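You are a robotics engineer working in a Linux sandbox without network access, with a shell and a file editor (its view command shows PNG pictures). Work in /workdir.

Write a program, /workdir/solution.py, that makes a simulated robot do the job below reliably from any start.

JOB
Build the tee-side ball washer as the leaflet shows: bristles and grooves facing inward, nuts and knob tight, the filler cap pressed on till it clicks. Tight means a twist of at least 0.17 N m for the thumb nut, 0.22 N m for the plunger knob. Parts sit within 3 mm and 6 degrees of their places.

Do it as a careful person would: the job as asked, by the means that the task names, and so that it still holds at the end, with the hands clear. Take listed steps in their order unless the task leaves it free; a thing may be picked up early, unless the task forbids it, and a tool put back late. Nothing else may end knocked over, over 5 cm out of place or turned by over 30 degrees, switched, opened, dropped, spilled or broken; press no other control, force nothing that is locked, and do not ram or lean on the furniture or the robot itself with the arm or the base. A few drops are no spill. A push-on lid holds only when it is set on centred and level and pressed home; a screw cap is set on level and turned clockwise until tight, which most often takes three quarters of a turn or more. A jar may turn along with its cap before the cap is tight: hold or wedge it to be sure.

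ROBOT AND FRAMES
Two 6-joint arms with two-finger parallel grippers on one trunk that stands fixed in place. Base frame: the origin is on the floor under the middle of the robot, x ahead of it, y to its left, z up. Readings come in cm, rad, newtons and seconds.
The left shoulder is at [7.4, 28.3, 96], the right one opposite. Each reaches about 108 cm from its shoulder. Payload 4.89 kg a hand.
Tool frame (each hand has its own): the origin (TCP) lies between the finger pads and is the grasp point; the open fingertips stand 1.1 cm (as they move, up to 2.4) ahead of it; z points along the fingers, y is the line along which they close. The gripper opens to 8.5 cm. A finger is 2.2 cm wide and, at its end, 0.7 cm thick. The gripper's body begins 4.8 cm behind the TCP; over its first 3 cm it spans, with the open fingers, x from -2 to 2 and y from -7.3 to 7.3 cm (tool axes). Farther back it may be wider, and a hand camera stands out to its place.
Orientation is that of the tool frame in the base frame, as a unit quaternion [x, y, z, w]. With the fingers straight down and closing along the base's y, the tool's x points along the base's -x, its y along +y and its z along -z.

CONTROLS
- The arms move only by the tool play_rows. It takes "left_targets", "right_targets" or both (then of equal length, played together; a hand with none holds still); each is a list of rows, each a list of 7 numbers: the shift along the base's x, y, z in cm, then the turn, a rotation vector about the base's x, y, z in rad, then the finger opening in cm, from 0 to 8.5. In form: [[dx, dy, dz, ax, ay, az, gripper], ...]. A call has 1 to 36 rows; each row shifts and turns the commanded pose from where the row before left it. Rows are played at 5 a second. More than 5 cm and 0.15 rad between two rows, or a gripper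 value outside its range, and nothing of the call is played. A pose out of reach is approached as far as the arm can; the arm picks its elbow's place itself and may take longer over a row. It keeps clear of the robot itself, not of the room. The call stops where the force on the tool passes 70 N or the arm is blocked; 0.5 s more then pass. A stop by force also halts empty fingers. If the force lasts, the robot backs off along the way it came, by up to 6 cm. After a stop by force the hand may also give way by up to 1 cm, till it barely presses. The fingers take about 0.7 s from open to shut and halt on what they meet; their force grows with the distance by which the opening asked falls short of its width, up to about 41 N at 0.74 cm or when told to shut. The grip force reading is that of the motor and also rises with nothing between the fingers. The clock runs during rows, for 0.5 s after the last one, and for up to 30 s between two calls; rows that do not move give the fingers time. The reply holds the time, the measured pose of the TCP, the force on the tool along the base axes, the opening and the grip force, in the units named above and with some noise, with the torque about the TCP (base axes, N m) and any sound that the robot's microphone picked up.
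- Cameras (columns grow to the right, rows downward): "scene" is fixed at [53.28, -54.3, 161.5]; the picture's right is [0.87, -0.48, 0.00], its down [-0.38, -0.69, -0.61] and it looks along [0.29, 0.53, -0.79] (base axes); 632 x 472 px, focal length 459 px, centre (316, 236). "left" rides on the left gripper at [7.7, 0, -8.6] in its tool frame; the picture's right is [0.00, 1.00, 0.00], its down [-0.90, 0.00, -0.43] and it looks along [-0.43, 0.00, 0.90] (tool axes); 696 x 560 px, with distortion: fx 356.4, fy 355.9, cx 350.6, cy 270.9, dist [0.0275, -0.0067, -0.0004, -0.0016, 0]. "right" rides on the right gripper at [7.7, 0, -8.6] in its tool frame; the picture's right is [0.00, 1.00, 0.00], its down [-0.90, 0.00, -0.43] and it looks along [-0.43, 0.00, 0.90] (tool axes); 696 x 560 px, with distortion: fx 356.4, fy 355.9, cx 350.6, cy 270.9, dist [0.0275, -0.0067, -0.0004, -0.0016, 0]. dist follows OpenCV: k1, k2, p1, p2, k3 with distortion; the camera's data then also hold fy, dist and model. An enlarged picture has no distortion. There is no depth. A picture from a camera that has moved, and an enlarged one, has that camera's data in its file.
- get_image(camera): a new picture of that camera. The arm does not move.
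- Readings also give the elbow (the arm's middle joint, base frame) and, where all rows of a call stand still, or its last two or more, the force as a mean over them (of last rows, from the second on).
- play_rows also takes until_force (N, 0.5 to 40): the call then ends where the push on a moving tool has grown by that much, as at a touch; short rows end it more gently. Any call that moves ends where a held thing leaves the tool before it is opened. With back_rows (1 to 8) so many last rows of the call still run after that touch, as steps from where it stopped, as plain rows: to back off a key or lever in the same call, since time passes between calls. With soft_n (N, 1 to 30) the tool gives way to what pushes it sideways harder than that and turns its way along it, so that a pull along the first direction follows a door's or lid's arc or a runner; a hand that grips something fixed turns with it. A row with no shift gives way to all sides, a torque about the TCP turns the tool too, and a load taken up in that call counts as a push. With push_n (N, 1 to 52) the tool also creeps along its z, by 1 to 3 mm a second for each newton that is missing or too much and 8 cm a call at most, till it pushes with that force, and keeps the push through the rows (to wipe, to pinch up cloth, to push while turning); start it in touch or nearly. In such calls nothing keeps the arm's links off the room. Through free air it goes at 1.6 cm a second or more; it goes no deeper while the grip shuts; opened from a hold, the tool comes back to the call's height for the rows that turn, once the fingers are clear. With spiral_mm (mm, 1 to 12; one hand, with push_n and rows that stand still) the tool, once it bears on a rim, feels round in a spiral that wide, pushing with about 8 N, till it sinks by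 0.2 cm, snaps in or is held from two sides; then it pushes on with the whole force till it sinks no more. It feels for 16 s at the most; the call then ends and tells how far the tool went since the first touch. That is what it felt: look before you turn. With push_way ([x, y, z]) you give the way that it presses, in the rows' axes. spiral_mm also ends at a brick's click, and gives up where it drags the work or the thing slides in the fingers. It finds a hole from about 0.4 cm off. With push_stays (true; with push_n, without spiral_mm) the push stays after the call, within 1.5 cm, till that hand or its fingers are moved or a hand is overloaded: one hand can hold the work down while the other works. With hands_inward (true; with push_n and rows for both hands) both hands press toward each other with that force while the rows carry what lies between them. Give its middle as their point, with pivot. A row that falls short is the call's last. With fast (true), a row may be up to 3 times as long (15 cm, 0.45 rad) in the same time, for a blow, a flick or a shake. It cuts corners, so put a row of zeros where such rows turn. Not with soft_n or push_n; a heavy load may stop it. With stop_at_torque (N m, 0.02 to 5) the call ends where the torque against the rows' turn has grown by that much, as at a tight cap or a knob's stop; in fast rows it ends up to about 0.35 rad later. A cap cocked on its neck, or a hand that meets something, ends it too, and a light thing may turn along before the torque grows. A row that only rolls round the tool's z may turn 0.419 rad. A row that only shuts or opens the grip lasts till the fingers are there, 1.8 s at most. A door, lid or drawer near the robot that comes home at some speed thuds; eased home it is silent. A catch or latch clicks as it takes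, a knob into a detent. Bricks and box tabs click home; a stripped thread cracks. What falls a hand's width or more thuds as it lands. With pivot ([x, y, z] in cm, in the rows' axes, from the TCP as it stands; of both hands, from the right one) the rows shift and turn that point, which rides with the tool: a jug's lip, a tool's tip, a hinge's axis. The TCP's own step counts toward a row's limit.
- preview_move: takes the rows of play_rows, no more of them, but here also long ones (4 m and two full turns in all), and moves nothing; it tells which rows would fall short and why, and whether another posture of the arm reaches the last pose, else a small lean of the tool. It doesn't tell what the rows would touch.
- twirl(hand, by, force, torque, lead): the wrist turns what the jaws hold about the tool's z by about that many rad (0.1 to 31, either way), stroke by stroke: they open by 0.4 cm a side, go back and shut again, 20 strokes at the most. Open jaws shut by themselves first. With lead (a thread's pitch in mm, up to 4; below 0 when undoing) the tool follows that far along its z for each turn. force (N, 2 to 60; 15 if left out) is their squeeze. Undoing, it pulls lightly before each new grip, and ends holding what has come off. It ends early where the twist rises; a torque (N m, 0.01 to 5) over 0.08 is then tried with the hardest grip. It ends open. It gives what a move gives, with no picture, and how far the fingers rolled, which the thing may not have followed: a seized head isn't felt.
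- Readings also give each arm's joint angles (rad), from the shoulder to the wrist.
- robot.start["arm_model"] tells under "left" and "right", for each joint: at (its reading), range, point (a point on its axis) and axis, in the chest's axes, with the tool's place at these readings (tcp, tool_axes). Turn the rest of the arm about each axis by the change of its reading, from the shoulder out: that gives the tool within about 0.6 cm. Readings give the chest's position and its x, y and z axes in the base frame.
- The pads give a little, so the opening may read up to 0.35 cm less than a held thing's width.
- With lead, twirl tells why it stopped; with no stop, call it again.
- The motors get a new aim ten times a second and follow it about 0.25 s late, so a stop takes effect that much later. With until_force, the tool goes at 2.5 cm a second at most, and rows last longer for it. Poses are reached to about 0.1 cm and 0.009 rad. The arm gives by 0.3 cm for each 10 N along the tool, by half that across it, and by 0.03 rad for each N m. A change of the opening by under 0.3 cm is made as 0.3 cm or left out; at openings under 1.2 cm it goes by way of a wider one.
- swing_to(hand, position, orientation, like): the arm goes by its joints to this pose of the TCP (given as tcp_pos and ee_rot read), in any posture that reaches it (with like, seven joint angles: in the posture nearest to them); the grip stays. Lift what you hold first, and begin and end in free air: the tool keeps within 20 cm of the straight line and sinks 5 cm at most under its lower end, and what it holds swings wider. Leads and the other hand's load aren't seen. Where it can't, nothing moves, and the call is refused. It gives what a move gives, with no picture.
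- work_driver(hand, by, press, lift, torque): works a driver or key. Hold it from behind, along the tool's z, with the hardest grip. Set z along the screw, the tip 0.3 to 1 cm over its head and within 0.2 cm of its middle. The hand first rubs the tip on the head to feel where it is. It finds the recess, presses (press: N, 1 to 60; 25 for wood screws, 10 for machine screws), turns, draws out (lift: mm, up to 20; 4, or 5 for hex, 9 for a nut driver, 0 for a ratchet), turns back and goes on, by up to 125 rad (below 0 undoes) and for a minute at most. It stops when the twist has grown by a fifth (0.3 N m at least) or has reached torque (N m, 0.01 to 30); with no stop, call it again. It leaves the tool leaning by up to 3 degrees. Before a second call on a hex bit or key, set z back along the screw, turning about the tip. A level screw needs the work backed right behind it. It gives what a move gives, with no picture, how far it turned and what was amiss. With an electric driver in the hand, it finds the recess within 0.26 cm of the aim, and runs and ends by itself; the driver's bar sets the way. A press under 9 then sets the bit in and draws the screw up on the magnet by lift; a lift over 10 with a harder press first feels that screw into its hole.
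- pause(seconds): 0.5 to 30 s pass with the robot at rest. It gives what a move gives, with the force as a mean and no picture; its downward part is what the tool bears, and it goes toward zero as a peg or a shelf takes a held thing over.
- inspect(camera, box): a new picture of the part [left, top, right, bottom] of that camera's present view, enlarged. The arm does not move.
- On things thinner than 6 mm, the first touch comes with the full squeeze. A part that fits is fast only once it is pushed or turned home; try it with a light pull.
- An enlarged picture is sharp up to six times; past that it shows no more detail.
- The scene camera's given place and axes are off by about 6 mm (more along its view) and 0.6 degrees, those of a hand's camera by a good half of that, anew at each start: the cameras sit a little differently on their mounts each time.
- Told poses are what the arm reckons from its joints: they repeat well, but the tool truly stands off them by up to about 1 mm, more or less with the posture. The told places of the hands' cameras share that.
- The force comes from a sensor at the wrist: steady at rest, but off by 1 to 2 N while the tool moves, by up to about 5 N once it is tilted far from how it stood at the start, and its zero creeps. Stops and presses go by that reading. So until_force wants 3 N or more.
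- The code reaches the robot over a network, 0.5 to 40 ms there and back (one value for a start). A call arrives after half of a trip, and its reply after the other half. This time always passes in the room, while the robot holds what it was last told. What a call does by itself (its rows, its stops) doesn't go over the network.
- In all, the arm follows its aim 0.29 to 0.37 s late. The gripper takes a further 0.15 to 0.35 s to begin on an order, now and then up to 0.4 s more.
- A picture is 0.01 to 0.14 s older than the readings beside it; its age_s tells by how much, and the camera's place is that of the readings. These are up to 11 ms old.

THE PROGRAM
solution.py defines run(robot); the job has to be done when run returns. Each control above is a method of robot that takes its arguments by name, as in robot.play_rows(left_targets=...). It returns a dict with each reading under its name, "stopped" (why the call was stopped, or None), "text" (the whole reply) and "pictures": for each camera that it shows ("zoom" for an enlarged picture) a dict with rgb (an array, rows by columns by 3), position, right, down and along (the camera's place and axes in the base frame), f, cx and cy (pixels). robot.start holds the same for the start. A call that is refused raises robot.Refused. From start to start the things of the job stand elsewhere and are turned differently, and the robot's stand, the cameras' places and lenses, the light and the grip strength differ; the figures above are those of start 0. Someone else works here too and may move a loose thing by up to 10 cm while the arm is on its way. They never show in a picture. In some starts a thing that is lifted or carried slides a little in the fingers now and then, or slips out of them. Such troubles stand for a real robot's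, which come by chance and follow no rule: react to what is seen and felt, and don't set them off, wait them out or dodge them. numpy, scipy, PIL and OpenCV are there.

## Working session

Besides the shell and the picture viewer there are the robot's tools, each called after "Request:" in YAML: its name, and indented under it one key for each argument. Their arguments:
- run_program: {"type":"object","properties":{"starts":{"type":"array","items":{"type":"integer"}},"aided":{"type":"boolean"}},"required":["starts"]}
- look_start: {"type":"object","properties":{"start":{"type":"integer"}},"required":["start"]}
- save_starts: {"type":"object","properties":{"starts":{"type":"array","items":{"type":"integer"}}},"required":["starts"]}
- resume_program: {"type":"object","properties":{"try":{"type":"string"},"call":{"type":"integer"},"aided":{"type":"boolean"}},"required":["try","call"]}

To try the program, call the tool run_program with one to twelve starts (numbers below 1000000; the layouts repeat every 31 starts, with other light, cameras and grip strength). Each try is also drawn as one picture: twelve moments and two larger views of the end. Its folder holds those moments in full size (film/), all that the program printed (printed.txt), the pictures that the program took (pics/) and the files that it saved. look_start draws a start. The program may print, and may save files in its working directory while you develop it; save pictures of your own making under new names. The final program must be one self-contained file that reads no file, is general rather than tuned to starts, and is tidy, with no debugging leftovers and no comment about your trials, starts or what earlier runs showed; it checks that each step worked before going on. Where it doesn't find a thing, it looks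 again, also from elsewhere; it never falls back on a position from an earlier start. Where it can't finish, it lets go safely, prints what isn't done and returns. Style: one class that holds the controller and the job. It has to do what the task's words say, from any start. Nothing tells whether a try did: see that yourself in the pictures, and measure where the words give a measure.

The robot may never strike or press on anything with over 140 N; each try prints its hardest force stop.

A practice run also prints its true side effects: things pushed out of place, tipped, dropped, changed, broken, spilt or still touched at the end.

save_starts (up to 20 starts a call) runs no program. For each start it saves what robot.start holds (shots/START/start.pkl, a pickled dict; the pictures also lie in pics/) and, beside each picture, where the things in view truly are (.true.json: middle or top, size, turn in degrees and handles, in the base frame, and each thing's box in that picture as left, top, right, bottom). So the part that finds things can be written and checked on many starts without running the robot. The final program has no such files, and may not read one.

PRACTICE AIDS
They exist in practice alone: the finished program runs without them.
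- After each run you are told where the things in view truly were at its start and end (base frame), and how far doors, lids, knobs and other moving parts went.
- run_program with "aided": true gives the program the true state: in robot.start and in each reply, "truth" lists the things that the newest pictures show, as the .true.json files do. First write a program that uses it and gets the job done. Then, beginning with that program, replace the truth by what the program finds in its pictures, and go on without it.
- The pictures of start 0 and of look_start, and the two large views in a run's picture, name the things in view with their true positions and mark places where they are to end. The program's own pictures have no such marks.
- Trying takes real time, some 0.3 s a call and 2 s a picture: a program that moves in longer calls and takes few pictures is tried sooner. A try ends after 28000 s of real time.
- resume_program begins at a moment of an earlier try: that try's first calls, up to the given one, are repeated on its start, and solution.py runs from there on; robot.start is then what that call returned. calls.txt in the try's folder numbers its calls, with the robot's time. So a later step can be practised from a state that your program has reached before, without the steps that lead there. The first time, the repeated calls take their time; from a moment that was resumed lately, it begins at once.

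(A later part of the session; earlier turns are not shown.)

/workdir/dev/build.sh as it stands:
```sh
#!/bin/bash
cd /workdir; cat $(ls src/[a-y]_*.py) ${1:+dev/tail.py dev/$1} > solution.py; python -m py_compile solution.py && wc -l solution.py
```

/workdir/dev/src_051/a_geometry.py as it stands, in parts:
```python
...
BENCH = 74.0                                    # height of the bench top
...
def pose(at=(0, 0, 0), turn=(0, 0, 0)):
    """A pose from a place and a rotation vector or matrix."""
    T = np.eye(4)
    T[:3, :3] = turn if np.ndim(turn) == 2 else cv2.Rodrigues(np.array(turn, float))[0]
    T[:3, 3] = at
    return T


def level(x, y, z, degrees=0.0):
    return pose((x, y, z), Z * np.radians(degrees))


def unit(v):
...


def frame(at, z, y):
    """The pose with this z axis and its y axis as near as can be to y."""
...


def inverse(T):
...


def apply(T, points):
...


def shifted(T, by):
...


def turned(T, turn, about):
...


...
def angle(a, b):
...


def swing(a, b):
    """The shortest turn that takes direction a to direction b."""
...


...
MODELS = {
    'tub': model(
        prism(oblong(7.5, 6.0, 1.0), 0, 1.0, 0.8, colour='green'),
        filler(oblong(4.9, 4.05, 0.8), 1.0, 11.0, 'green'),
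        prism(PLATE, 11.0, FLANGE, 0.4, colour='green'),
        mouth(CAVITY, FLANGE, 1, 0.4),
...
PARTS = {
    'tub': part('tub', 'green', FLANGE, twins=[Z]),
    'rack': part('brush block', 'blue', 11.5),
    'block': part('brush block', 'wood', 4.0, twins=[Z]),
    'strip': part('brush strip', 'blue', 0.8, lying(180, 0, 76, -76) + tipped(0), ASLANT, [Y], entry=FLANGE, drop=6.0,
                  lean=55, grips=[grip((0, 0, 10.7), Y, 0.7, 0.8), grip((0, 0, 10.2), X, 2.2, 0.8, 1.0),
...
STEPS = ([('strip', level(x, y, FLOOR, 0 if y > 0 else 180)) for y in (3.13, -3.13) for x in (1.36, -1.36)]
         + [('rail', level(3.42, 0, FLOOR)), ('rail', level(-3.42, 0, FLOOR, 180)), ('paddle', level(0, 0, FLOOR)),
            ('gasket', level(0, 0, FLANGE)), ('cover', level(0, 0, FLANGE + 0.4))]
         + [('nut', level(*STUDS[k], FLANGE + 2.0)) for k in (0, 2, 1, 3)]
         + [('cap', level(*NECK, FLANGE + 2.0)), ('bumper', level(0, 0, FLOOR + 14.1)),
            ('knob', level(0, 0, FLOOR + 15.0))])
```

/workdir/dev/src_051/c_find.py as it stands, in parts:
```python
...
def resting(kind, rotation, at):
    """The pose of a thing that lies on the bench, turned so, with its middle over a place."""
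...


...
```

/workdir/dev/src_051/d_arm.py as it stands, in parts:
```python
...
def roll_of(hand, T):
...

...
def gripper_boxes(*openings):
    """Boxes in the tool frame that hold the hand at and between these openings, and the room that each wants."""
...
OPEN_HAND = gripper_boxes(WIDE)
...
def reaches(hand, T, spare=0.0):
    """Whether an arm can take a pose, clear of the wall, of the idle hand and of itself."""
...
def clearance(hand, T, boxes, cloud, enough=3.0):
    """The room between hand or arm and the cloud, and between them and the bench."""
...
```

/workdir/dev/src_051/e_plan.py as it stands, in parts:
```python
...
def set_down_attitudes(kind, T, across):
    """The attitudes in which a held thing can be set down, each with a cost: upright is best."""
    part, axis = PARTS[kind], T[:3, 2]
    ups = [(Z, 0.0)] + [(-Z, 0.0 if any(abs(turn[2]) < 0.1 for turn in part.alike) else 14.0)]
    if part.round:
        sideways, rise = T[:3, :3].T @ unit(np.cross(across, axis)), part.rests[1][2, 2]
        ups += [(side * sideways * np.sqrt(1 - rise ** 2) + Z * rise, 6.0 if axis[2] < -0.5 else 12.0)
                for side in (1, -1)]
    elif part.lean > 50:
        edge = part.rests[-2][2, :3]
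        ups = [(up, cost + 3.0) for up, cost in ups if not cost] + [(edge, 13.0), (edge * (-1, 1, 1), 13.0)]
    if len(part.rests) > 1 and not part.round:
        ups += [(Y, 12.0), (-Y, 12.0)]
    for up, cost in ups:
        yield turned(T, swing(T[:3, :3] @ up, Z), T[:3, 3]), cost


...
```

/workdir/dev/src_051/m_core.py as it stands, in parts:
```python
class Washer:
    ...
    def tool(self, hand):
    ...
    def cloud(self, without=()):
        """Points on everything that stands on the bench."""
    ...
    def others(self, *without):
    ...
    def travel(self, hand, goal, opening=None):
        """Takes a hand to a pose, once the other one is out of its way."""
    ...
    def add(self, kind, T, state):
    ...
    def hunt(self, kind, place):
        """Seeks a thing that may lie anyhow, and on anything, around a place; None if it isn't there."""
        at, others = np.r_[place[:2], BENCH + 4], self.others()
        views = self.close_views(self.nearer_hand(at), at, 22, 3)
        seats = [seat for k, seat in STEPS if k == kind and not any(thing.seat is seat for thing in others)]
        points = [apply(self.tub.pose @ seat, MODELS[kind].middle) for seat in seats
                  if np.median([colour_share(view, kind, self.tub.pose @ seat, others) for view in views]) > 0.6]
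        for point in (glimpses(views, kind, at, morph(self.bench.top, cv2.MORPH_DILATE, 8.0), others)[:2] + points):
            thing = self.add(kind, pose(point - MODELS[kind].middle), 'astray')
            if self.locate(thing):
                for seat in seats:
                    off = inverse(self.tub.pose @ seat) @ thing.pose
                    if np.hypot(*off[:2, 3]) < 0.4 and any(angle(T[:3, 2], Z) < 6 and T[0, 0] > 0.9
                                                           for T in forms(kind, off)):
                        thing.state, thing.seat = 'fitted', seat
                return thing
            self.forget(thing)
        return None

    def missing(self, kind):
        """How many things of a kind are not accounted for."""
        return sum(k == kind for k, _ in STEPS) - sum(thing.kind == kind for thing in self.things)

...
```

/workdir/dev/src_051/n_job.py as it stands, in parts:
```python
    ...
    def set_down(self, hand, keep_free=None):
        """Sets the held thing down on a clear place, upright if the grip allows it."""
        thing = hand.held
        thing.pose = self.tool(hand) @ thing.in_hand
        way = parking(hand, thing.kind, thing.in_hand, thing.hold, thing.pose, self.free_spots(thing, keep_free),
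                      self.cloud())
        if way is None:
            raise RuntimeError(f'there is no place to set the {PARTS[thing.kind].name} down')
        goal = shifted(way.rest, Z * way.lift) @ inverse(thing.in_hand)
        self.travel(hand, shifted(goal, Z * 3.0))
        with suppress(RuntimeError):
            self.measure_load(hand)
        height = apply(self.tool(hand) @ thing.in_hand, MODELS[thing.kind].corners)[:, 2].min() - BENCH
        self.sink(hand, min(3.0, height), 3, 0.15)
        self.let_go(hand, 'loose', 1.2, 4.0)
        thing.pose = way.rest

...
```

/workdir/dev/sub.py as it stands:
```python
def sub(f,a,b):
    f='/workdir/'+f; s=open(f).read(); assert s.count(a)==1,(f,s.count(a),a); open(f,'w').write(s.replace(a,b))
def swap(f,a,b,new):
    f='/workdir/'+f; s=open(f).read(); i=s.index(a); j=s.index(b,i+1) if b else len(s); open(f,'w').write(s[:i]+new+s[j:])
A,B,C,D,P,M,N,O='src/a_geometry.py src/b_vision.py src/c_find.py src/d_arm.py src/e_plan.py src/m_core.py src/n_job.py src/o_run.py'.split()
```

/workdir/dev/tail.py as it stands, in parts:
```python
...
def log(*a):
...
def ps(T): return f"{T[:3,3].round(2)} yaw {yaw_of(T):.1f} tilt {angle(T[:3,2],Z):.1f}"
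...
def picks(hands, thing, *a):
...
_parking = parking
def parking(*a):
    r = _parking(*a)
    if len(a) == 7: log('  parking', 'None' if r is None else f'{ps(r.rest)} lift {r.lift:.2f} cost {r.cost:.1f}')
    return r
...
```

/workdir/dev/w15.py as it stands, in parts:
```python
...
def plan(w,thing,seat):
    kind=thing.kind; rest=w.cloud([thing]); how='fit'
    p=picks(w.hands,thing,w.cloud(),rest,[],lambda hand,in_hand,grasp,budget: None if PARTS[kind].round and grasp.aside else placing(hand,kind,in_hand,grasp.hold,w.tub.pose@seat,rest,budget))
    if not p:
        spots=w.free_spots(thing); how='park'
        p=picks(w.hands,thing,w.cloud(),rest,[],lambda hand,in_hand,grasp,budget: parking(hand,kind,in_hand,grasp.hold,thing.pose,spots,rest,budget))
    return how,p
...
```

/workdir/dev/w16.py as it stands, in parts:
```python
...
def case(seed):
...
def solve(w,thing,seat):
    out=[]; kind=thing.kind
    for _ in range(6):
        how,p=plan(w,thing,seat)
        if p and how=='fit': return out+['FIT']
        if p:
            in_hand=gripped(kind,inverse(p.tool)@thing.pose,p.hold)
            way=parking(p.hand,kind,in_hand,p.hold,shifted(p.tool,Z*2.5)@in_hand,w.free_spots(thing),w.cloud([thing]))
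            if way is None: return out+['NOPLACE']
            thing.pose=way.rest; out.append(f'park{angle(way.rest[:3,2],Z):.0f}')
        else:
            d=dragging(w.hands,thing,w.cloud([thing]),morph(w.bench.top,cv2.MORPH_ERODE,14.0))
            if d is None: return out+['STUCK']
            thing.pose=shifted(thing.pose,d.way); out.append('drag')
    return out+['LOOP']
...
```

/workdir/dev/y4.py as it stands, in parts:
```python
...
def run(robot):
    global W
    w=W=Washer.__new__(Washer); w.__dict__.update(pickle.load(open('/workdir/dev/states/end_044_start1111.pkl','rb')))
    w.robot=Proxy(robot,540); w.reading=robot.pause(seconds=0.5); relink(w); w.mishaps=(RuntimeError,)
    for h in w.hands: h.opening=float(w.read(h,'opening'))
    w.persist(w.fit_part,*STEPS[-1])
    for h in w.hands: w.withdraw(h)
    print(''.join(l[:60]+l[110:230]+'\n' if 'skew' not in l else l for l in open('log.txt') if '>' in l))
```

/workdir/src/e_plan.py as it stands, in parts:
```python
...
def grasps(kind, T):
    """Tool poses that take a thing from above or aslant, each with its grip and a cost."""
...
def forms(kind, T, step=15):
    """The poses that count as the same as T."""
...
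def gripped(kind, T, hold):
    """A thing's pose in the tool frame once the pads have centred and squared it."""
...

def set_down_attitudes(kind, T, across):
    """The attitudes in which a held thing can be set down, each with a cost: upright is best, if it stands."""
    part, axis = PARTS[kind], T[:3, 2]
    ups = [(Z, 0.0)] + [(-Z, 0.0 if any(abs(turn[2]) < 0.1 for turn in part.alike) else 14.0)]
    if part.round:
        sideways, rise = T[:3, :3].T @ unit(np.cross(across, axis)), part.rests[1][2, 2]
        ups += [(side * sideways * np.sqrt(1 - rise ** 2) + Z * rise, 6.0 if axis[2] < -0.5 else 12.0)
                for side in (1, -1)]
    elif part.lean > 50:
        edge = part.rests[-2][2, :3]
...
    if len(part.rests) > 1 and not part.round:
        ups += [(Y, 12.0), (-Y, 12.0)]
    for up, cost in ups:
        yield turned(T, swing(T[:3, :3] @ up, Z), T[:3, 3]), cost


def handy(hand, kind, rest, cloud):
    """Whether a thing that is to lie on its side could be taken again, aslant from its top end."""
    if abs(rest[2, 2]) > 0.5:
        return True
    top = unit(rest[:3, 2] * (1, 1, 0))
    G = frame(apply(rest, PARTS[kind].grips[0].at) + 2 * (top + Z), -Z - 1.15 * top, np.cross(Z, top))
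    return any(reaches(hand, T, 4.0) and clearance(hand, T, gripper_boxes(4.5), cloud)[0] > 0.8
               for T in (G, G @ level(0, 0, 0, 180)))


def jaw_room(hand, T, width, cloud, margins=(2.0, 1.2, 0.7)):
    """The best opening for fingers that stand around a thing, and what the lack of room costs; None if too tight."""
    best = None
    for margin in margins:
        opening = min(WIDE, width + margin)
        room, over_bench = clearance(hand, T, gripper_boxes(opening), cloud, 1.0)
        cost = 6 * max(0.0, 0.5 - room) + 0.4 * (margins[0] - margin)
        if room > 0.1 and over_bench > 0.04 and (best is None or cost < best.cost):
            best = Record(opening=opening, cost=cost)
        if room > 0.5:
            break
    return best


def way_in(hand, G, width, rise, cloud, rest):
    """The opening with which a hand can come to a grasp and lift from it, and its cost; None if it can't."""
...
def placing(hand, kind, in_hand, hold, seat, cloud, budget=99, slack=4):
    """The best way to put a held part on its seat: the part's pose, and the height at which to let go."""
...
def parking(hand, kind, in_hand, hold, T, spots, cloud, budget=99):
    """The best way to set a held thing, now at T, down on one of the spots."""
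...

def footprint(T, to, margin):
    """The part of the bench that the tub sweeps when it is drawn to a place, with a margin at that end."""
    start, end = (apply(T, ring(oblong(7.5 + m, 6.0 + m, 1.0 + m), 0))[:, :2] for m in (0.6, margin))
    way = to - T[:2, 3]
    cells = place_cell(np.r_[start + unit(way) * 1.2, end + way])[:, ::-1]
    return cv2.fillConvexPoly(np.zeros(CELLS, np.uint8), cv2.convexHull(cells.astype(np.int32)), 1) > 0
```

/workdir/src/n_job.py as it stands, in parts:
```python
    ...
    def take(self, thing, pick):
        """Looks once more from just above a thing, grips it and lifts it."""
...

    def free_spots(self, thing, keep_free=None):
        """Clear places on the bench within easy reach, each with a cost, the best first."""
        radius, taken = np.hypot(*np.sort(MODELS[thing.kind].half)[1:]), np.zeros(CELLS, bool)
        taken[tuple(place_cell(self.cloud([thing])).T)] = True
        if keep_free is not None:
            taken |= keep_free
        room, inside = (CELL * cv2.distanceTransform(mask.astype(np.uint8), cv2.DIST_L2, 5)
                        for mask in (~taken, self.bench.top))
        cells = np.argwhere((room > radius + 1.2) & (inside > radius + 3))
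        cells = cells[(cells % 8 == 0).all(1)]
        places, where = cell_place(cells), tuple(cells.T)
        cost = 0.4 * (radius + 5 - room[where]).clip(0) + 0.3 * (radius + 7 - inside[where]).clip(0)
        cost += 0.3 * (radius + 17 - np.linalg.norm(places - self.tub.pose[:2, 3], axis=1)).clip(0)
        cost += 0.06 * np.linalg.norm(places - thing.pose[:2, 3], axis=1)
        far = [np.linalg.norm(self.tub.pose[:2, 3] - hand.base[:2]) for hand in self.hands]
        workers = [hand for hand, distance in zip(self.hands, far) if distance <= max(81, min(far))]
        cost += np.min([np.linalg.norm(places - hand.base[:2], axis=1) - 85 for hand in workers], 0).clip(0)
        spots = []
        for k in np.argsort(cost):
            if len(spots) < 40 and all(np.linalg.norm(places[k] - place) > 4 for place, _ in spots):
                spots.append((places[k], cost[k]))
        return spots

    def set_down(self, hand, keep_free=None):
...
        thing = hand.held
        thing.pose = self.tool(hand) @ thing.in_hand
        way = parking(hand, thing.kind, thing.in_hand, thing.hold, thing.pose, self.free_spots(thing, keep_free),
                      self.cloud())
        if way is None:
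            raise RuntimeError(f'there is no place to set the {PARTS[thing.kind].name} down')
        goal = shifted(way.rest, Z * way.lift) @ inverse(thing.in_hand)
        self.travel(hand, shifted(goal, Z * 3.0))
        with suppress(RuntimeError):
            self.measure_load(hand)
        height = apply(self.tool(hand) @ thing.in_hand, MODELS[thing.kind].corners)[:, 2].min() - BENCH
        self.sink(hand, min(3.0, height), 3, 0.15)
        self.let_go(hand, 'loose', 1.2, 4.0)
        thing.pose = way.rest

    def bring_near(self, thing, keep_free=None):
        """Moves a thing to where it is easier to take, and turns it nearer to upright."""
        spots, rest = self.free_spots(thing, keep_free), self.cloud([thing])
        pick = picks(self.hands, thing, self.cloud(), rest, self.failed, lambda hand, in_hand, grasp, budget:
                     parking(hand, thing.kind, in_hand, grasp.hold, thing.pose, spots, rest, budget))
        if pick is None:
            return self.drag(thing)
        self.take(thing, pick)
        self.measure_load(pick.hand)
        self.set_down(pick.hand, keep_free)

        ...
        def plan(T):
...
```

View /tmp/s2.png

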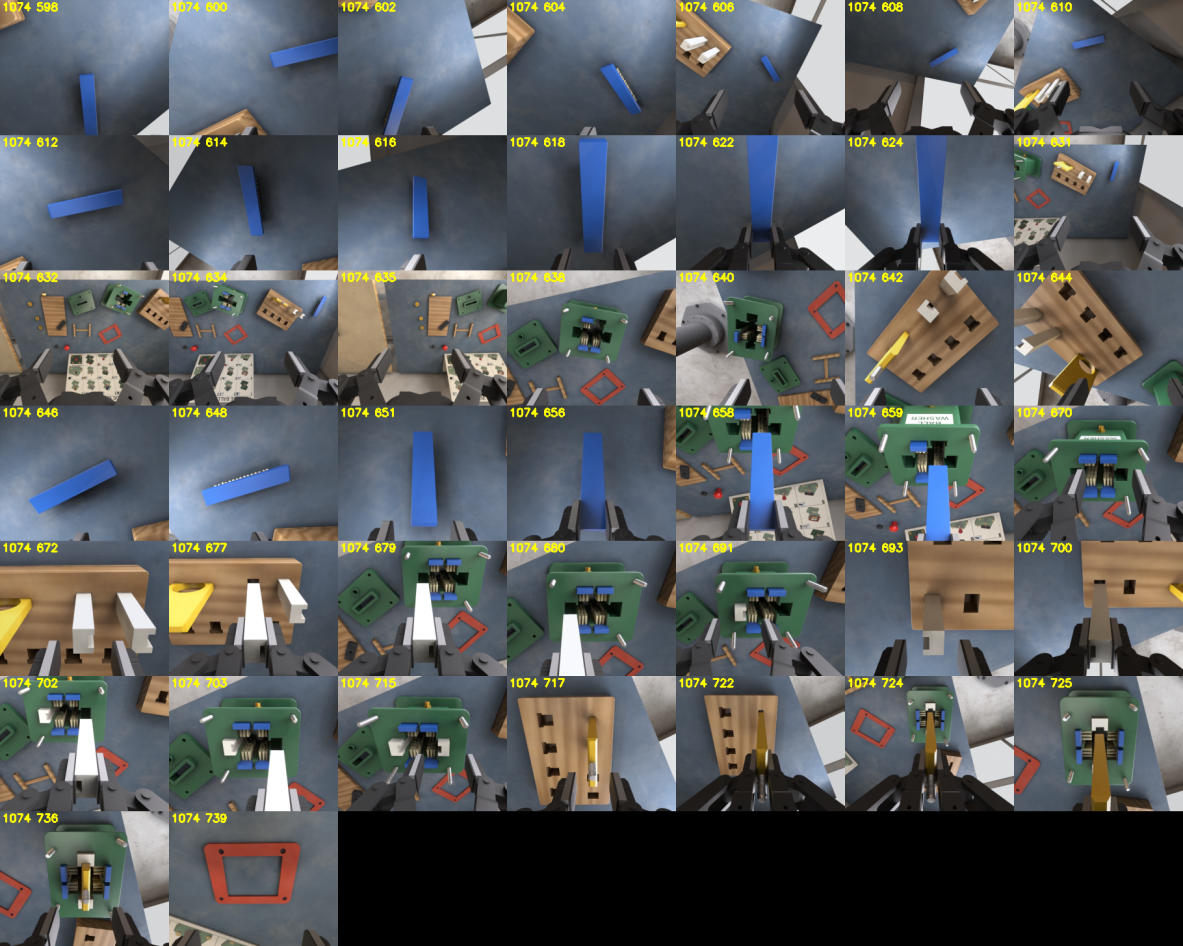

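```bash
cd /workdir && diff -r src dev/src_051 && python - <<'EOF'
import sys; sys.path.insert(0,'/workdir/dev')
from sub import *
sub(P, '''each with a cost: upright is best."""''', '''each with a cost: upright is best, if it stands."""''')
sub(P, """        ups = [(up, cost + 3.0) for up, cost in ups if not cost] + [(edge, 13.0), (edge * (-1, 1, 1), 13.0)]
""", """        ups = [(up, 3.0) for up, _ in ups if kind == 'rail'] + [(edge, 13.0), (edge * (-1, 1, 1), 13.0)]
""")
sub(N, '''"""Sets the held thing down on a clear place, upright if the grip allows it."""''', '''"""Sets the held thing down on a clear place, in the best attitude that the grip allows."""''')
EOF
cd dev; (OMP_NUM_THREADS=1 timeout 550 python w16.py '[s for s in range(0,150) if s%10 in (0,2,3)]' > /tmp/a.txt 2>&1 & OMP_NUM_THREADS=1 timeout 550 python w16.py '[s for s in range(150,300) if s%10 in (0,2,3)]' > /tmp/b.txt 2>&1; wait); cat /tmp/a.txt /tmp/b.txt | wc -l; cat /tmp/a.txt /tmp/b.txt | grep -v '\] FIT'
```

```text
57
0 1041 strip r0 [68. 17.] drag FIT 8s
2 1041 strip r0 [82.  0.] park90 park90 park90 park90 park90 park90 LOOP 8s
10 1039 strip r2 [ 66. -13.] park90 park90 park90 park90 park90 park90 LOOP 28s
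12 1035 strip r0 [80. 19.] park90 FIT 5s
20 1043 strip r1 [63. 18.] park90 park90 park90 park90 park90 park90 LOOP 101s
22 1039 strip r2 [97. 17.] park90 FIT 3s
23 1011 paddle r0 [70. 18.] park90 park90 park90 park90 park90 park90 LOOP 29s
30 1023 strip r0 [72. 23.] park90 FIT 7s
32 1043 strip r1 [83. 11.] park90 park90 park90 park90 park90 park90 LOOP 58s
50 1039 strip r0 [68. 13.] park90 FIT 4s
53 1039 paddle r0 [80. 11.] park90 FIT 11s
60 1025 strip r3 [87. 23.] park90 park90 park90 park90 park90 park90 LOOP 16s
62 1031 strip r3 [75. 19.] park90 FIT 7s
63 1031 paddle r0 [85. 39.] park90 FIT 6s
70 1036 strip r0 [62. 18.] park90 park90 park90 park90 park90 park90 LOOP 7s
73 1040 paddle r1 [86. 16.] park90 FIT 23s
80 1043 strip r1 [77. 16.] park90 FIT 38s
82 1038 strip r3 [80. 27.] park90 FIT 4s
90 1036 strip r0 [74. 13.] park90 park90 park90 park90 park90 park90 LOOP 13s
92 1031 strip r3 [ 63. -12.] park90 FIT 9s
100 1039 strip r0 [85. 14.] park90 FIT 4s
102 1031 strip r0 [ 83. -13.] park90 FIT 5s
110 1035 strip r2 [78.  3.] drag park90 park90 park90 park90 park90 LOOP 29s
113 1027 paddle r0 [62. 24.] park90 FIT 18s
150 1033 strip r1 [78. 14.] park90 park90 park90 park90 park90 park90 LOOP 112s
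152 1037 strip r0 [ 70. -18.] park90 FIT 6s
153 1037 paddle r1 [ 72. -24.] park90 FIT 52s
160 1020 strip r3 [87. 23.] drag drag park90 park90 park90 park90 LOOP 24s
162 1033 strip r2 [73. -7.] park90 park90 FIT 10s
163 1031 paddle r0 [98. -6.] park90 FIT 3s
170 1040 strip r3 [72. 22.] drag park90 park90 park90 park90 park90 LOOP 23s
172 1029 strip r0 [67. 21.] park90 FIT 5s
180 1026 strip r2 [80.  9.] drag park90 park90 park90 park90 park90 LOOP 23s
182 1039 strip r3 [65. 14.] park90 FIT 7s
183 1062 paddle r1 [73. 14.] park90 FIT 51s
193 1036 paddle r1 [73. 14.] park90 FIT 38s
200 1011 strip r2 [66. -5.] park90 FIT 9s
202 1025 strip r0 [ 67. -18.] park90 park90 park90 park90 park90 park90 LOOP 22s
210 1027 strip r3 [75. -2.] drag park90 park90 park90 park90 park90 LOOP 24s
212 1011 strip r2 [65. 21.] drag drag park90 FIT 13s
213 1025 paddle r1 [89.  6.] park90 FIT 31s
```

```bash
cd /workdir/dev && cat > w18.py <<'EOF'
from w16 import *
for seed in eval(sys.argv[1]):
    w,thing,seat,txt=case(seed); kind=thing.kind; rest=w.cloud([thing]); S=w.tub.pose@seat
    print(txt,'seat',S[:2,3].round(0),'back',S[:2,1].round(1))
    for r,att in enumerate(PARTS[kind].rests[:-1]):
        T=resting(kind,att,np.array([70.,0])); ok={}
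        for g in grasps(kind,T):
            b=gripper_boxes(g.hold.width+0.7)
            if (apply(g.tool,b.corners)[...,2].min(1)-b.room).min()-BENCH<0.04: continue
            ih=gripped(kind,inverse(g.tool)@T,g.hold)
            for h in w.hands:
                key=(h.name[0],[k for k,x in enumerate(PARTS[kind].grips) if x is g.hold][0],'up' if g.tool[2,0]>0 else 'dn'); a=round(angle(g.tool[:3,2],-Z))
                if a in ok.get(key,()): continue
                if placing(h,kind,ih,g.hold,S,rest): ok.setdefault(key,set()).add(a)
        print('   r',r,{' '.join(map(str,k)):sorted(v) for k,v in ok.items()},flush=True)
    for _ in range(2):
        how,p=plan(w,thing,seat)
        if not p or how=='fit': break
        ih=gripped(kind,inverse(p.tool)@thing.pose,p.hold)
        thing.pose=parking(p.hand,kind,ih,p.hold,shifted(p.tool,Z*2.5)@ih,w.free_spots(thing),w.cloud([thing])).rest
        print('   ->',p.hand.name,thing.pose[:2,3].round(0),'up',thing.pose[2,:3].round(1),'top',thing.pose[:2,2].round(1))
EOF
(OMP_NUM_THREADS=1 timeout 500 python w18.py '[2,10,23,60,70,90]' > /tmp/a.txt 2>&1 & OMP_NUM_THREADS=1 timeout 500 python w18.py '[32,150,202,20]' > /tmp/b.txt 2>&1; wait); cat /tmp/a.txt /tmp/b.txt
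```

```text
2 1041 strip r0 [82.  0.] seat [66.  5.] back [-1.   0.1]
   r 0 {'l 1 up': [64], 'l 2 up': [56, 64], 'r 2 up': [64]}
   r 1 {'l 1 up': [32, 40, 48, 56, 64], 'r 1 up': [32, 40, 48, 56, 64], 'l 1 dn': [32, 40, 48], 'r 1 dn': [32, 40, 48]}
   r 2 {'l 0 up': [35, 42, 50, 57, 65], 'r 0 up': [65], 'l 0 dn': [35, 42, 50], 'l 4 up': [50, 57, 65], 'r 4 up': [65], 'l 4 dn': [50]}
   r 3 {'l 0 up': [35, 42, 50, 57, 65], 'r 0 up': [35, 42, 50, 57, 65], 'r 0 dn': [35, 42, 50]}
   -> left [81. 60.] up [ 0. -1.  0.] top [-0.9 -0.3]
   -> left [81. 61.] up [-0. -1. -0.] top [-0.9 -0.3]
10 1039 strip r2 [ 66. -13.] seat [77. -1.] back [ 1.  -0.1]
   r 0 {'l 1 up': [32, 40, 48, 56, 64], 'r 1 up': [32, 40, 48, 56, 64], 'l 1 dn': [32, 40, 48], 'r 1 dn': [32, 40, 48], 'l 2 up': [40, 48, 56, 64], 'r 2 up': [40, 48, 56, 64], 'l 2 dn': [40, 48], 'r 2 dn': [40, 48]}
   r 1 {}
   r 2 {'r 0 up': [35, 42, 50, 57, 65], 'r 0 dn': [35, 42, 50], 'l 4 up': [65], 'r 4 up': [57, 65]}
   r 3 {'l 0 up': [35, 42, 50, 57, 65], 'l 0 dn': [35, 42, 50], 'l 4 up': [42, 50, 57, 65], 'l 4 dn': [42, 50]}
   -> right [ 78. -15.] up [ 1.   0.2 -0. ] top [-1.  -0.1]
   -> right [ 79. -15.] up [1.  0.2 0. ] top [-1.  -0.1]
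23 1011 paddle r0 [70. 18.] seat [71.  4.] back [0.8 0.6]
   r 0 {'r 1 up': [32, 40, 48, 56, 64], 'r 1 dn': [40], 'l 1 up': [48, 56, 64], 'r 3 up': [32, 40, 48, 56, 64], 'r 3 dn': [40], 'l 3 up': [48, 56, 64]}
   r 1 {'l 0 up': [32, 40, 48, 56, 64], 'r 0 up': [32, 40, 48, 56, 64], 'l 0 dn': [32, 40, 48, 56], 'r 0 dn': [32, 40, 48, 56], 'l 2 up': [32, 40, 48, 56, 64], 'r 2 up': [32, 40, 48, 56, 64], 'l 2 dn': [32, 40, 48, 56], 'r 2 dn': [32, 40, 48, 56], 'l 4 up': [48, 56, 64], 'r 4 up': [48, 56, 64], 'l 4 dn': [48, 56], 'r 4 dn': [48, 56]}
   -> left [80. 59.] up [ 0.  1. -0.] top [-0.9 -0.3]
   -> left [78. 60.] up [-0.  1.  0.] top [-0.9 -0.3]
60 1025 strip r3 [87. 23.] seat [73.  5.] back [-0.2  1. ]
   r 0 {'l 1 up': [64], 'r 1 up': [32, 40, 48, 56, 64], 'r 1 dn': [32, 40, 48], 'l 2 up': [64], 'r 2 up': [40, 48, 56, 64], 'r 2 dn': [40, 48]}
   r 1 {'l 1 up': [32, 40, 48, 56, 64], 'l 1 dn': [32, 40, 48]}
   r 2 {}
   r 3 {'l 0 up': [35, 42, 50, 57, 65], 'r 0 up': [35, 42, 50, 57, 65], 'l 0 dn': [35, 42, 50], 'r 0 dn': [42, 50]}
   -> left [93. 39.] up [-1.   0.2  0. ] top [-0.5  0.9]
   -> left [93. 39.] up [-1.   0.2 -0. ] top [-0.5  0.9]
70 1036 strip r0 [62. 18.] seat [71. -1.] back [-0.8 -0.6]
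   r 0 {'l 1 up': [56, 64], 'l 2 up': [56, 64]}
   r 1 {'r 1 up': [32, 40, 48, 56, 64], 'l 1 up': [40, 48, 56, 64], 'l 1 dn': [40, 48], 'r 1 dn': [40, 48]}
   r 2 {'l 0 up': [35, 42, 50, 57, 65], 'r 0 up': [42, 50, 57, 65], 'l 0 dn': [35, 42, 50], 'r 0 dn': [42, 50], 'l 4 up': [50, 57, 65], 'r 4 up': [50, 57, 65], 'l 4 dn': [50], 'r 4 dn': [50]}
   r 3 {'r 0 up': [35, 42, 50, 57, 65], 'r 0 dn': [35, 42, 50]}
   -> left [77. 60.] up [ 0. -1.  0.] top [-0.9 -0.4]
   -> left [77. 62.] up [-0. -1. -0.] top [-0.9 -0.4]
90 1036 strip r0 [74. 13.] seat [71. -1.] back [-0.8 -0.6]
   r 0 {'l 1 up': [56, 64], 'l 2 up': [56, 64]}
   r 1 {'r 1 up': [32, 40, 48, 56, 64], 'l 1 up': [40, 48, 56, 64], 'l 1 dn': [40, 48], 'r 1 dn': [40, 48]}
   r 2 {'l 0 up': [35, 42, 50, 57, 65], 'r 0 up': [42, 50, 57, 65], 'l 0 dn': [35, 42, 50], 'r 0 dn': [42, 50], 'l 4 up': [50, 57, 65], 'r 4 up': [50, 57, 65], 'l 4 dn': [50], 'r 4 dn': [50]}
   r 3 {'r 0 up': [35, 42, 50, 57, 65], 'r 0 dn': [35, 42, 50]}
   -> left [78. 58.] up [-0. -1. -0.] top [-1.  -0.1]
   -> left [78. 58.] up [ 0. -1.  0.] top [-1.  -0.1]
32 1043 strip r1 [83. 11.] seat [70.  3.] back [ 0.9 -0.4]
   r 0 {'l 1 up': [32, 40, 48, 56, 64], 'r 1 up': [32, 40, 48, 56, 64], 'r 1 dn': [32, 40, 48], 'l 2 up': [40, 48, 56, 64], 'r 2 up': [40, 48, 56, 64], 'r 2 dn': [40, 48]}
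   r 1 {}
   r 2 {'l 0 up': [42, 50, 57, 65], 'r 0 up': [35, 42, 50, 57, 65], 'r 0 dn': [35, 42, 50]}
   r 3 {'l 0 up': [35, 42, 50, 57, 65], 'l 0 dn': [35, 42, 50], 'l 4 up': [50, 57, 65], 'l 4 dn': [50]}
   -> left [80. 59.] up [ 0.  1. -0.] top [-0.9 -0.5]
   -> left [82. 59.] up [-0.  1.  0.] top [-0.9 -0.5]
150 1033 strip r1 [78. 14.] seat [72.  5.] back [1.  0.2]
   r 0 {'l 1 up': [32, 40, 48, 56, 64], 'r 1 up': [32, 40, 48, 56, 64], 'l 1 dn': [32, 40, 48], 'r 1 dn': [32, 40, 48], 'l 2 up': [40, 48, 56, 64], 'r 2 up': [40, 48, 56, 64], 'l 2 dn': [40, 48], 'r 2 dn': [40, 48]}
   r 1 {'l 1 up': [64]}
   r 2 {'l 0 up': [65], 'r 0 up': [35, 42, 50, 57, 65], 'r 0 dn': [35, 42, 50]}
   r 3 {'l 0 up': [35, 42, 50, 57, 65], 'l 0 dn': [35, 42, 50], 'l 4 up': [50, 57, 65], 'l 4 dn': [50], 'r 4 up': [65]}
   -> left [90. 17.] up [-0.  1. -0.] top [-0.9  0.4]
   -> left [90. 17.] up [0. 1. 0.] top [-0.9  0.4]
202 1025 strip r0 [ 67. -18.] seat [73.  5.] back [-0.2  1. ]
   r 0 {'l 1 up': [64], 'r 1 up': [32, 40, 48, 56, 64], 'r 1 dn': [32, 40, 48], 'l 2 up': [64], 'r 2 up': [40, 48, 56, 64], 'r 2 dn': [40, 48]}
   r 1 {'l 1 up': [32, 40, 48, 56, 64], 'l 1 dn': [32, 40, 48]}
   r 2 {}
   r 3 {'l 0 up': [35, 42, 50, 57, 65], 'r 0 up': [35, 42, 50, 57, 65], 'l 0 dn': [35, 42, 50], 'r 0 dn': [42, 50]}
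   -> left [92. 13.] up [ 0. -1.  0.] top [-1.   0.2]
   -> left [90. 15.] up [-0. -1. -0.] top [-1.   0.2]
20 1043 strip r1 [63. 18.] seat [71.  6.] back [ 0.9 -0.4]
   r 0 {'l 1 up': [32, 40, 48, 56, 64], 'r 1 up': [40, 48, 56, 64], 'r 1 dn': [40, 48], 'l 2 up': [40, 48, 56, 64], 'r 2 up': [40, 48, 56, 64], 'r 2 dn': [40, 48]}
   r 1 {}
   r 2 {'l 0 up': [42, 50, 57, 65], 'r 0 up': [35, 42, 50, 57, 65], 'r 0 dn': [35, 42, 50], 'l 4 up': [50, 57, 65], 'r 4 up': [50, 57, 65], 'r 4 dn': [50]}
   r 3 {'l 0 up': [35, 42, 50, 57, 65], 'l 0 dn': [35, 42, 50]}
   -> left [78. 57.] up [ 0.  1. -0.] top [-1.  -0.2]
   -> left [84. 58.] up [-0.  1.  0.] top [-1.  -0.2]
```

```bash
cd /workdir && cat > /tmp/ed.py <<'EOF'
import sys; sys.path.insert(0,'/workdir/dev')
from sub import *
swap(P, "def set_down_attitudes(", "def jaw_room(", '''def set_down_attitudes(kind, T, across):
    """The attitudes in which a held thing can be left, each with the tilt at which to let it go and a cost."""
    part, axis = PARTS[kind], T[:3, 2]
    ups = [(Z, 0.0)] + [(-Z, 0.0 if any(abs(turn[2]) < 0.1 for turn in part.alike) else 14.0)]
    if part.round:
        sideways, rise = T[:3, :3].T @ unit(np.cross(across, axis)), part.rests[1][2, 2]
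        ups += [(side * sideways * np.sqrt(1 - rise ** 2) + Z * rise, 6.0 if axis[2] < -0.5 else 12.0)
                for side in (1, -1)]
    elif part.lean > 50:                        # of the long parts, only a rail stands on its end
        edge = part.rests[-2][2, :3]
        ups = [(up, 3.0) for up, _ in ups if kind == 'rail'] + [(edge, 13.0), (edge * (-1, 1, 1), 13.0)]
    if len(part.rests) > 1 and not part.round:
        ups += [(Y, 12.0), (-Y, 12.0)]
    for up, cost in ups:
        yield turned(T, swing(T[:3, :3] @ up, Z), T[:3, 3]), 0, cost
    if kind == 'strip':                         # it can be tipped over its foot on to either face
        for face in part.rests[:2]:
            yield face, 68, 18.0


def propped(kind, rest, tilt):
    """The pose of a lying thing when its top end is raised by so many degrees."""
    T = turned(rest, unit(np.cross(rest[:3, 2], Z)) * np.radians(tilt), rest[:3, 3])
    return shifted(T, Z * (BENCH - apply(T, MODELS[kind].corners)[:, 2].min()))


def retaking(kind, rest, site):
    """The cost of taking a thing again that is to lie on its side: none if it can then go straight to its seat."""
    part, key = PARTS[kind], rest.round(2).tobytes()
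    if abs(rest[2, 2]) < 0.5 and key not in site.costs:
        top = unit(rest[:3, 2] * (1, 1, 0))
        G = frame(apply(rest, part.grips[0].at) + 2 * (top + Z), -Z - 1.15 * top, np.cross(Z, top))
        holds = [(hand, T) for hand in site.hands for T in (G, G @ level(0, 0, 0, 180))
                 if reaches(hand, T, 4.0) and clearance(hand, T, OPEN_HAND, site.cloud)[0] > 0.8]
        entries = forms(kind, shifted(site.seat, Z * (BENCH + part.entry + 2.5 - site.seat[2, 3])))
        direct = part.lean < 50 or any(reaches(hand, entry @ inverse(rest) @ T, 1.5)
                                       for hand, T in holds for entry in entries)
        site.costs[key] = 15.0 * (not direct) if holds else np.inf
    return site.costs.get(key, 0.0)


''')
swap(P, "def parking(", "def footprint(", '''def parking(hand, kind, in_hand, hold, T, site, budget=99):
    """The best way to set a held thing, now at T, down on one of the site's spots."""
    best = None
    for attitude, tilt, attitude_cost in set_down_attitudes(kind, T, (T @ inverse(in_hand))[:3, 1]):
        lies = resting(kind, attitude, hand.base)
        P = propped(kind, lies, tilt) @ inverse(in_hand)
        lift = max(0.0, 0.08 - clearance(hand, P, gripper_boxes(hold.width), site.cloud[:0])[1])
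        if P[2, 2] > -0.35 or lift > 1.0:
            continue
        release = inverse(lies) @ shifted(P, Z * lift)
        rests = [resting(kind, level(0, 0, 0, degrees) @ attitude, np.zeros(2)) for degrees in range(0, 360, 30)]
        for spot, spot_cost in site.spots:
            far = np.linalg.norm(spot - hand.base[:2])
            least = attitude_cost + spot_cost + 10 * lift + 0.15 * max(0.0, far - 72) * (attitude_cost > 0)
            if least > budget - 0.2 or far > 89 + 20 * np.hypot(*P[:2, 2]):
                continue
            for rest in (shifted(rest, (*spot, 0)) for rest in rests):
                tool, cost = rest @ release, least + retaking(kind, rest, site)
                if cost > budget:
                    continue
                cost += 0.2 * abs(roll_of(hand, tool))
                if cost < budget - 0.05 and reaches(hand, shifted(tool, Z * 5), 1.0):
                    rooms = (jaw_room(hand, shifted(tool, Z * h), hold.width, site.cloud, (1.2,)) for h in (0, 5, 10))
                    if all(jaws and jaws.cost < 0.5 for jaws in rooms):
                        best, budget = Record(rest=rest, tool=tool, cost=cost), cost
    return best


''')
sub(N, '''    def free_spots(self, thing, keep_free=None):
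        """Clear places on the bench within easy reach, each with a cost, the best first."""''', '''    def site_for(self, thing, keep_free=None):
        """Clear spots for a thing within easy reach, each with a cost, the best first; and where it goes next."""''')
sub(N, '''                spots.append((places[k], cost[k]))
        return spots
''', '''                spots.append((places[k], cost[k]))
        seat = self.tub.pose @ next(iter(self.free_seats(thing.kind, thing)), np.eye(4))
        return Record(spots=spots, cloud=self.cloud([thing]), hands=self.hands, seat=seat, costs={})
''')
sub(N, '''thing.pose, self.free_spots(thing, keep_free),
                      self.cloud())''', '''thing.pose, self.site_for(thing, keep_free))''')
sub(N, '''        goal = shifted(way.rest, Z * way.lift) @ inverse(thing.in_hand)
        self.travel(hand, shifted(goal, Z * 3.0))''', '''        self.travel(hand, shifted(way.tool, Z * 3.0))''')
sub(N, '''"""Moves a thing to where it is easier to take, and turns it nearer to upright."""
        spots, rest = self.free_spots(thing, keep_free), self.cloud([thing])
        pick = picks(self.hands, thing, self.cloud(), rest, self.failed, lambda hand, in_hand, grasp, budget:
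                     parking(hand, thing.kind, in_hand, grasp.hold, thing.pose, spots, rest, budget))''', '''"""Moves and turns a thing so that it is easier to take."""
        site = self.site_for(thing, keep_free)
        pick = picks(self.hands, thing, self.cloud(), site.cloud, self.failed, lambda hand, in_hand, grasp, budget:
                     parking(hand, thing.kind, in_hand, grasp.hold, thing.pose, site, budget))''')
sub(M, '''        seats = [seat for k, seat in STEPS if k == kind and not any(thing.seat is seat for thing in others)]
''', '''        seats = self.free_seats(kind)
''')
sub(M, '''    def missing(self, kind):''', '''    def free_seats(self, kind, *without):
        return [seat for k, seat in STEPS if k == kind and all(t.seat is not seat for t in self.others(*without))]

    def missing(self, kind):''')
sub('dev/tail.py', "if len(a) == 7: log('  parking', 'None' if r is None else f'{ps(r.rest)} lift {r.lift:.2f} cost {r.cost:.1f}')", "if len(a) == 6: log('  parking', 'None' if r is None else f'{ps(r.rest)} up {r.rest[2,:3]} tool {ps(r.tool)} cost {r.cost:.1f}')")
sub('dev/w15.py', "spots=w.free_spots(thing)", "spots=w.site_for(thing)"); sub('dev/w15.py', "spots,rest,budget", "spots,budget")
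sub('dev/w16.py', "w.free_spots(thing),w.cloud([thing]))", "w.site_for(thing))")
sub('dev/w16.py', "out.append(f'park{angle(way.rest[:3,2],Z):.0f}')", "out.append(f'park{angle((way.tool@in_hand)[:3,2],Z):.0f}/{way.cost:.0f}')")
EOF
python /tmp/ed.py; grep -n "free_spots\|handy\|\.lift" src/*.py
cd dev; (OMP_NUM_THREADS=1 timeout 560 python w16.py '[2,10,23,32,60,70,90,110,0,12,22,30,50,53,62,63,20]' > /tmp/a.txt 2>&1 & OMP_NUM_THREADS=1 timeout 560 python w16.py '[160,170,180,202,210,150,152,162,163,172,182,200,212,213]' > /tmp/b.txt 2>&1; wait); cat /tmp/a.txt /tmp/b.txt
```

```text
2 1041 strip r0 [82.  0.] park22/23 FIT 21s
10 1039 strip r2 [ 66. -13.] park90/16 park90/16 park90/16 park90/16 park90/16 park90/16 LOOP 25s
23 1011 paddle r0 [70. 18.] park90/16 park90/14 park90/14 park90/14 park90/14 park90/14 LOOP 22s
32 1043 strip r1 [83. 11.] park90/30 park22/19 FIT 51s
60 1025 strip r3 [87. 23.] park90/22 park90/21 park90/21 park90/21 park90/21 park90/21 LOOP 26s
70 1036 strip r0 [62. 18.] park22/21 FIT 25s
90 1036 strip r0 [74. 13.] park22/21 FIT 29s
110 1035 strip r2 [78.  3.] drag park90/17 park90/13 park90/13 park90/13 park90/13 LOOP 32s
0 1041 strip r0 [68. 17.] drag FIT 6s
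12 1035 strip r0 [80. 19.] park90/15 FIT 5s
22 1039 strip r2 [97. 17.] park90/16 FIT 3s
30 1023 strip r0 [72. 23.] park90/15 FIT 4s
50 1039 strip r0 [68. 13.] park90/16 FIT 4s
53 1039 paddle r0 [80. 11.] park90/17 FIT 9s
62 1031 strip r3 [75. 19.] park90/14 FIT 6s
63 1031 paddle r0 [85. 39.] park90/13 FIT 5s
20 1043 strip r1 [63. 18.] park90/30 park22/18 FIT 48s
160 1020 strip r3 [87. 23.] drag drag park90/31 park22/19 FIT 26s
170 1040 strip r3 [72. 22.] drag park22/21 FIT 17s
180 1026 strip r2 [80.  9.] drag park90/30 park22/19 FIT 23s
202 1025 strip r0 [ 67. -18.] park90/35 park22/23 FIT 37s
210 1027 strip r3 [75. -2.] drag park90/16 park90/15 park90/15 park90/15 park90/15 LOOP 28s
150 1033 strip r1 [78. 14.] park90/31 park22/21 FIT 65s
152 1037 strip r0 [ 70. -18.] park90/16 FIT 5s
162 1033 strip r2 [73. -7.] park90/17 park90/16 FIT 10s
163 1031 paddle r0 [98. -6.] park90/15 FIT 3s
172 1029 strip r0 [67. 21.] park90/29 FIT 9s
182 1039 strip r3 [65. 14.] park90/17 FIT 7s
200 1011 strip r2 [66. -5.] park90/15 FIT 8s
212 1011 strip r2 [65. 21.] drag drag park90/16 FIT 12s
213 1025 paddle r1 [89.  6.] park90/21 FIT 27s
```

```bash
cd /workdir/dev && cat > w19.py <<'EOF'
from w16 import *
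for seed in eval(sys.argv[1]):
    w,thing,seat,txt=case(seed); kind=thing.kind; print(txt,*solve(w,thing,seat)); rest=thing.pose; site=w.site_for(thing); part=PARTS[kind]
    print('  at',rest[:2,3].round(),'up',rest[2,:3].round(1),'top',rest[:2,2].round(1), np.allclose(site.seat,w.tub.pose@seat))
    top = unit(rest[:3, 2] * (1, 1, 0)); G = frame(apply(rest, part.grips[0].at) + 2 * (top + Z), -Z - 1.15 * top, np.cross(Z, top))
    entries = forms(kind, shifted(site.seat, Z * (BENCH + part.entry + 2.5 - site.seat[2, 3])))
    for h in w.hands:
        for T in (G,G@level(0,0,0,180)):
            if reaches(h,T,4.0): print('   canon',h.name,'up' if T[2,0]>0 else 'dn',np.round(clearance(h,T,OPEN_HAND,site.cloud),1),[bool(reaches(h,e@inverse(rest)@T,1.5)) for e in entries])
    res={}
    for g in grasps(kind,rest):
        if g.tool[:3,2]@top>-0.5 or g.hold.cost>1.2: continue
        for h in w.hands:
            k=(h.name[0],'up' if g.tool[2,0]>0 else 'dn',round(angle(g.tool[:3,2],-Z)))
            r=res.setdefault(k,[0,0,-9,0]); r[0]|=int(reaches(h,g.tool,0.4)); r[1]|=way_in(h,g.tool,g.hold.width,2.5,w.cloud(),site.cloud) is not None
            r[2]=max(r[2],round(float(clearance(h,g.tool,gripper_boxes(g.hold.width+.7),site.cloud)[1]),2))
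            r[3]|=placing(h,kind,gripped(kind,inverse(g.tool)@rest,g.hold),g.hold,site.seat,site.cloud) is not None
    print('   ',{k:v for k,v in res.items() if v[3]})
EOF
(OMP_NUM_THREADS=1 timeout 560 python w19.py '[10,23,60]' > /tmp/a.txt 2>&1 & OMP_NUM_THREADS=1 timeout 560 python w19.py '[110,210]' > /tmp/b.txt 2>&1; wait); cat /tmp/a.txt /tmp/b.txt
```

```text
10 1039 strip r2 [ 66. -13.] park90/16 park90/16 park90/16 park90/16 park90/16 park90/16 LOOP
  at [ 79. -15.] up [1.  0.2 0. ] top [-1.  -0.1] True
   canon left up [3.  1.6] [False]
   canon left dn [3.  0.5] [False]
   canon right dn [3.  0.5] [True]
    {('r', 'dn', 65): [1, 0, -4.16, 1], ('r', 'up', 65): [1, 0, -4.16, 1], ('r', 'dn', 57): [1, 0, -1.71, 1], ('r', 'up', 57): [1, 0, -0.42, 1], ('r', 'dn', 50): [1, 0, 0.26, 1], ('r', 'up', 50): [1, 0, 0.32, 1], ('r', 'dn', 42): [1, 0, 0.34, 1], ('r', 'up', 42): [1, 0, 0.34, 1], ('r', 'dn', 35): [1, 0, 0.36, 1], ('r', 'up', 35): [0, 0, 0.36, 1]}
23 1011 paddle r0 [70. 18.] park90/16 park90/14 park90/14 park90/14 park90/14 park90/14 LOOP
  at [78. 60.] up [-0.  1.  0.] top [-0.9 -0.3] True
   canon left dn [ 3.  -0.1] [False, True]
    {('r', 'up', 32): [0, 0, 0.31, 1], ('r', 'up', 40): [0, 0, 0.28, 1], ('r', 'dn', 40): [0, 0, 0.28, 1], ('l', 'up', 48): [0, 0, 0.26, 1], ('r', 'up', 48): [0, 0, 0.26, 1], ('l', 'dn', 48): [1, 0, -0.17, 1], ('r', 'dn', 48): [0, 0, -0.17, 1], ('l', 'up', 56): [0, 0, -0.61, 1], ('r', 'up', 56): [0, 0, 0.1, 1], ('l', 'dn', 56): [1, 0, -2.13, 1], ('r', 'dn', 56): [0, 0, -2.13, 1], ('l', 'up', 64): [0, 0, -4.41, 1], ('r', 'up', 64): [0, 0, -3.88, 1], ('l', 'dn', 64): [1, 0, -4.41, 1], ('r', 'dn', 64): [0, 0, -4.05, 1]}
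60 1025 strip r3 [87. 23.] park90/22 park90/21 park90/21 park90/21 park90/21 park90/21 LOOP
  at [98. 38.] up [-1.   0.2 -0. ] top [-0.5  0.9] True
   canon left up [1.8 1.6] [True]
   canon left dn [-0.9  0.5] [True]
    {('l', 'up', 35): [1, 0, 0.36, 1], ('r', 'up', 35): [0, 0, 0.36, 1], ('l', 'dn', 35): [1, 0, 0.36, 1], ('l', 'up', 42): [1, 0, 0.34, 1], ('r', 'up', 42): [0, 0, 0.34, 1], ('l', 'dn', 42): [1, 0, 0.34, 1], ('r', 'dn', 42): [0, 0, 0.34, 1], ('l', 'up', 50): [1, 0, 0.32, 1], ('r', 'up', 50): [0, 0, 0.32, 1], ('l', 'dn', 50): [1, 0, 0.26, 1], ('r', 'dn', 50): [0, 0, 0.26, 1], ('l', 'up', 57): [1, 0, 0.29, 1], ('r', 'up', 57): [0, 0, 0.29, 1], ('l', 'dn', 57): [1, 0, -1.71, 1], ('r', 'dn', 57): [0, 0, -1.71, 1], ('l', 'up', 65): [1, 0, 0.22, 1], ('r', 'up', 65): [0, 0, 0.22, 1], ('l', 'dn', 65): [1, 0, -3.66, 1], ('r', 'dn', 65): [0, 0, -3.66, 1]}
110 1035 strip r2 [78.  3.] drag park90/17 park90/13 park90/13 park90/13 park90/13 LOOP
  at [83. 56.] up [1.  0.2 0. ] top [-1.   0.1] True
   canon left up [3.  1.6] [True]
   canon left dn [3.  0.5] [True]
    {('l', 'dn', 65): [1, 0, -3.85, 1], ('r', 'dn', 65): [0, 0, -3.66, 1], ('l', 'up', 65): [1, 0, -3.85, 1], ('r', 'up', 65): [0, 0, -2.75, 1], ('l', 'dn', 57): [1, 0, -1.71, 1], ('r', 'dn', 57): [0, 0, -1.71, 1], ('l', 'up', 57): [1, 0, -0.12, 1], ('r', 'up', 57): [0, 0, 0.29, 1], ('l', 'dn', 50): [1, 0, 0.26, 1], ('l', 'up', 50): [1, 0, 0.32, 1], ('r', 'up', 50): [0, 0, 0.32, 1], ('l', 'dn', 42): [1, 0, 0.34, 1], ('l', 'up', 42): [1, 0, 0.34, 1], ('r', 'up', 42): [0, 0, 0.34, 1], ('l', 'dn', 35): [1, 0, 0.36, 1], ('l', 'up', 35): [1, 0, 0.36, 1], ('r', 'up', 35): [0, 0, 0.36, 1]}
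210 1027 strip r3 [75. -2.] drag park90/16 park90/15 park90/15 park90/15 park90/15 LOOP
  at [ 74. -41.] up [-1.   0.2 -0. ] top [-0.7  0.7] True
   canon left dn [1.5 0.5] [True]
    {('l', 'up', 35): [0, 0, 0.36, 1], ('l', 'dn', 35): [1, 0, 0.36, 1], ('l', 'up', 42): [0, 0, 0.34, 1], ('l', 'dn', 42): [1, 0, 0.34, 1], ('l', 'up', 50): [0, 0, 0.32, 1], ('l', 'dn', 50): [1, 0, 0.26, 1], ('l', 'up', 57): [0, 0, -0.37, 1], ('l', 'dn', 57): [1, 0, -1.71, 1], ('l', 'up', 65): [1, 0, -4.13, 1], ('l', 'dn', 65): [1, 0, -4.13, 1]}
```

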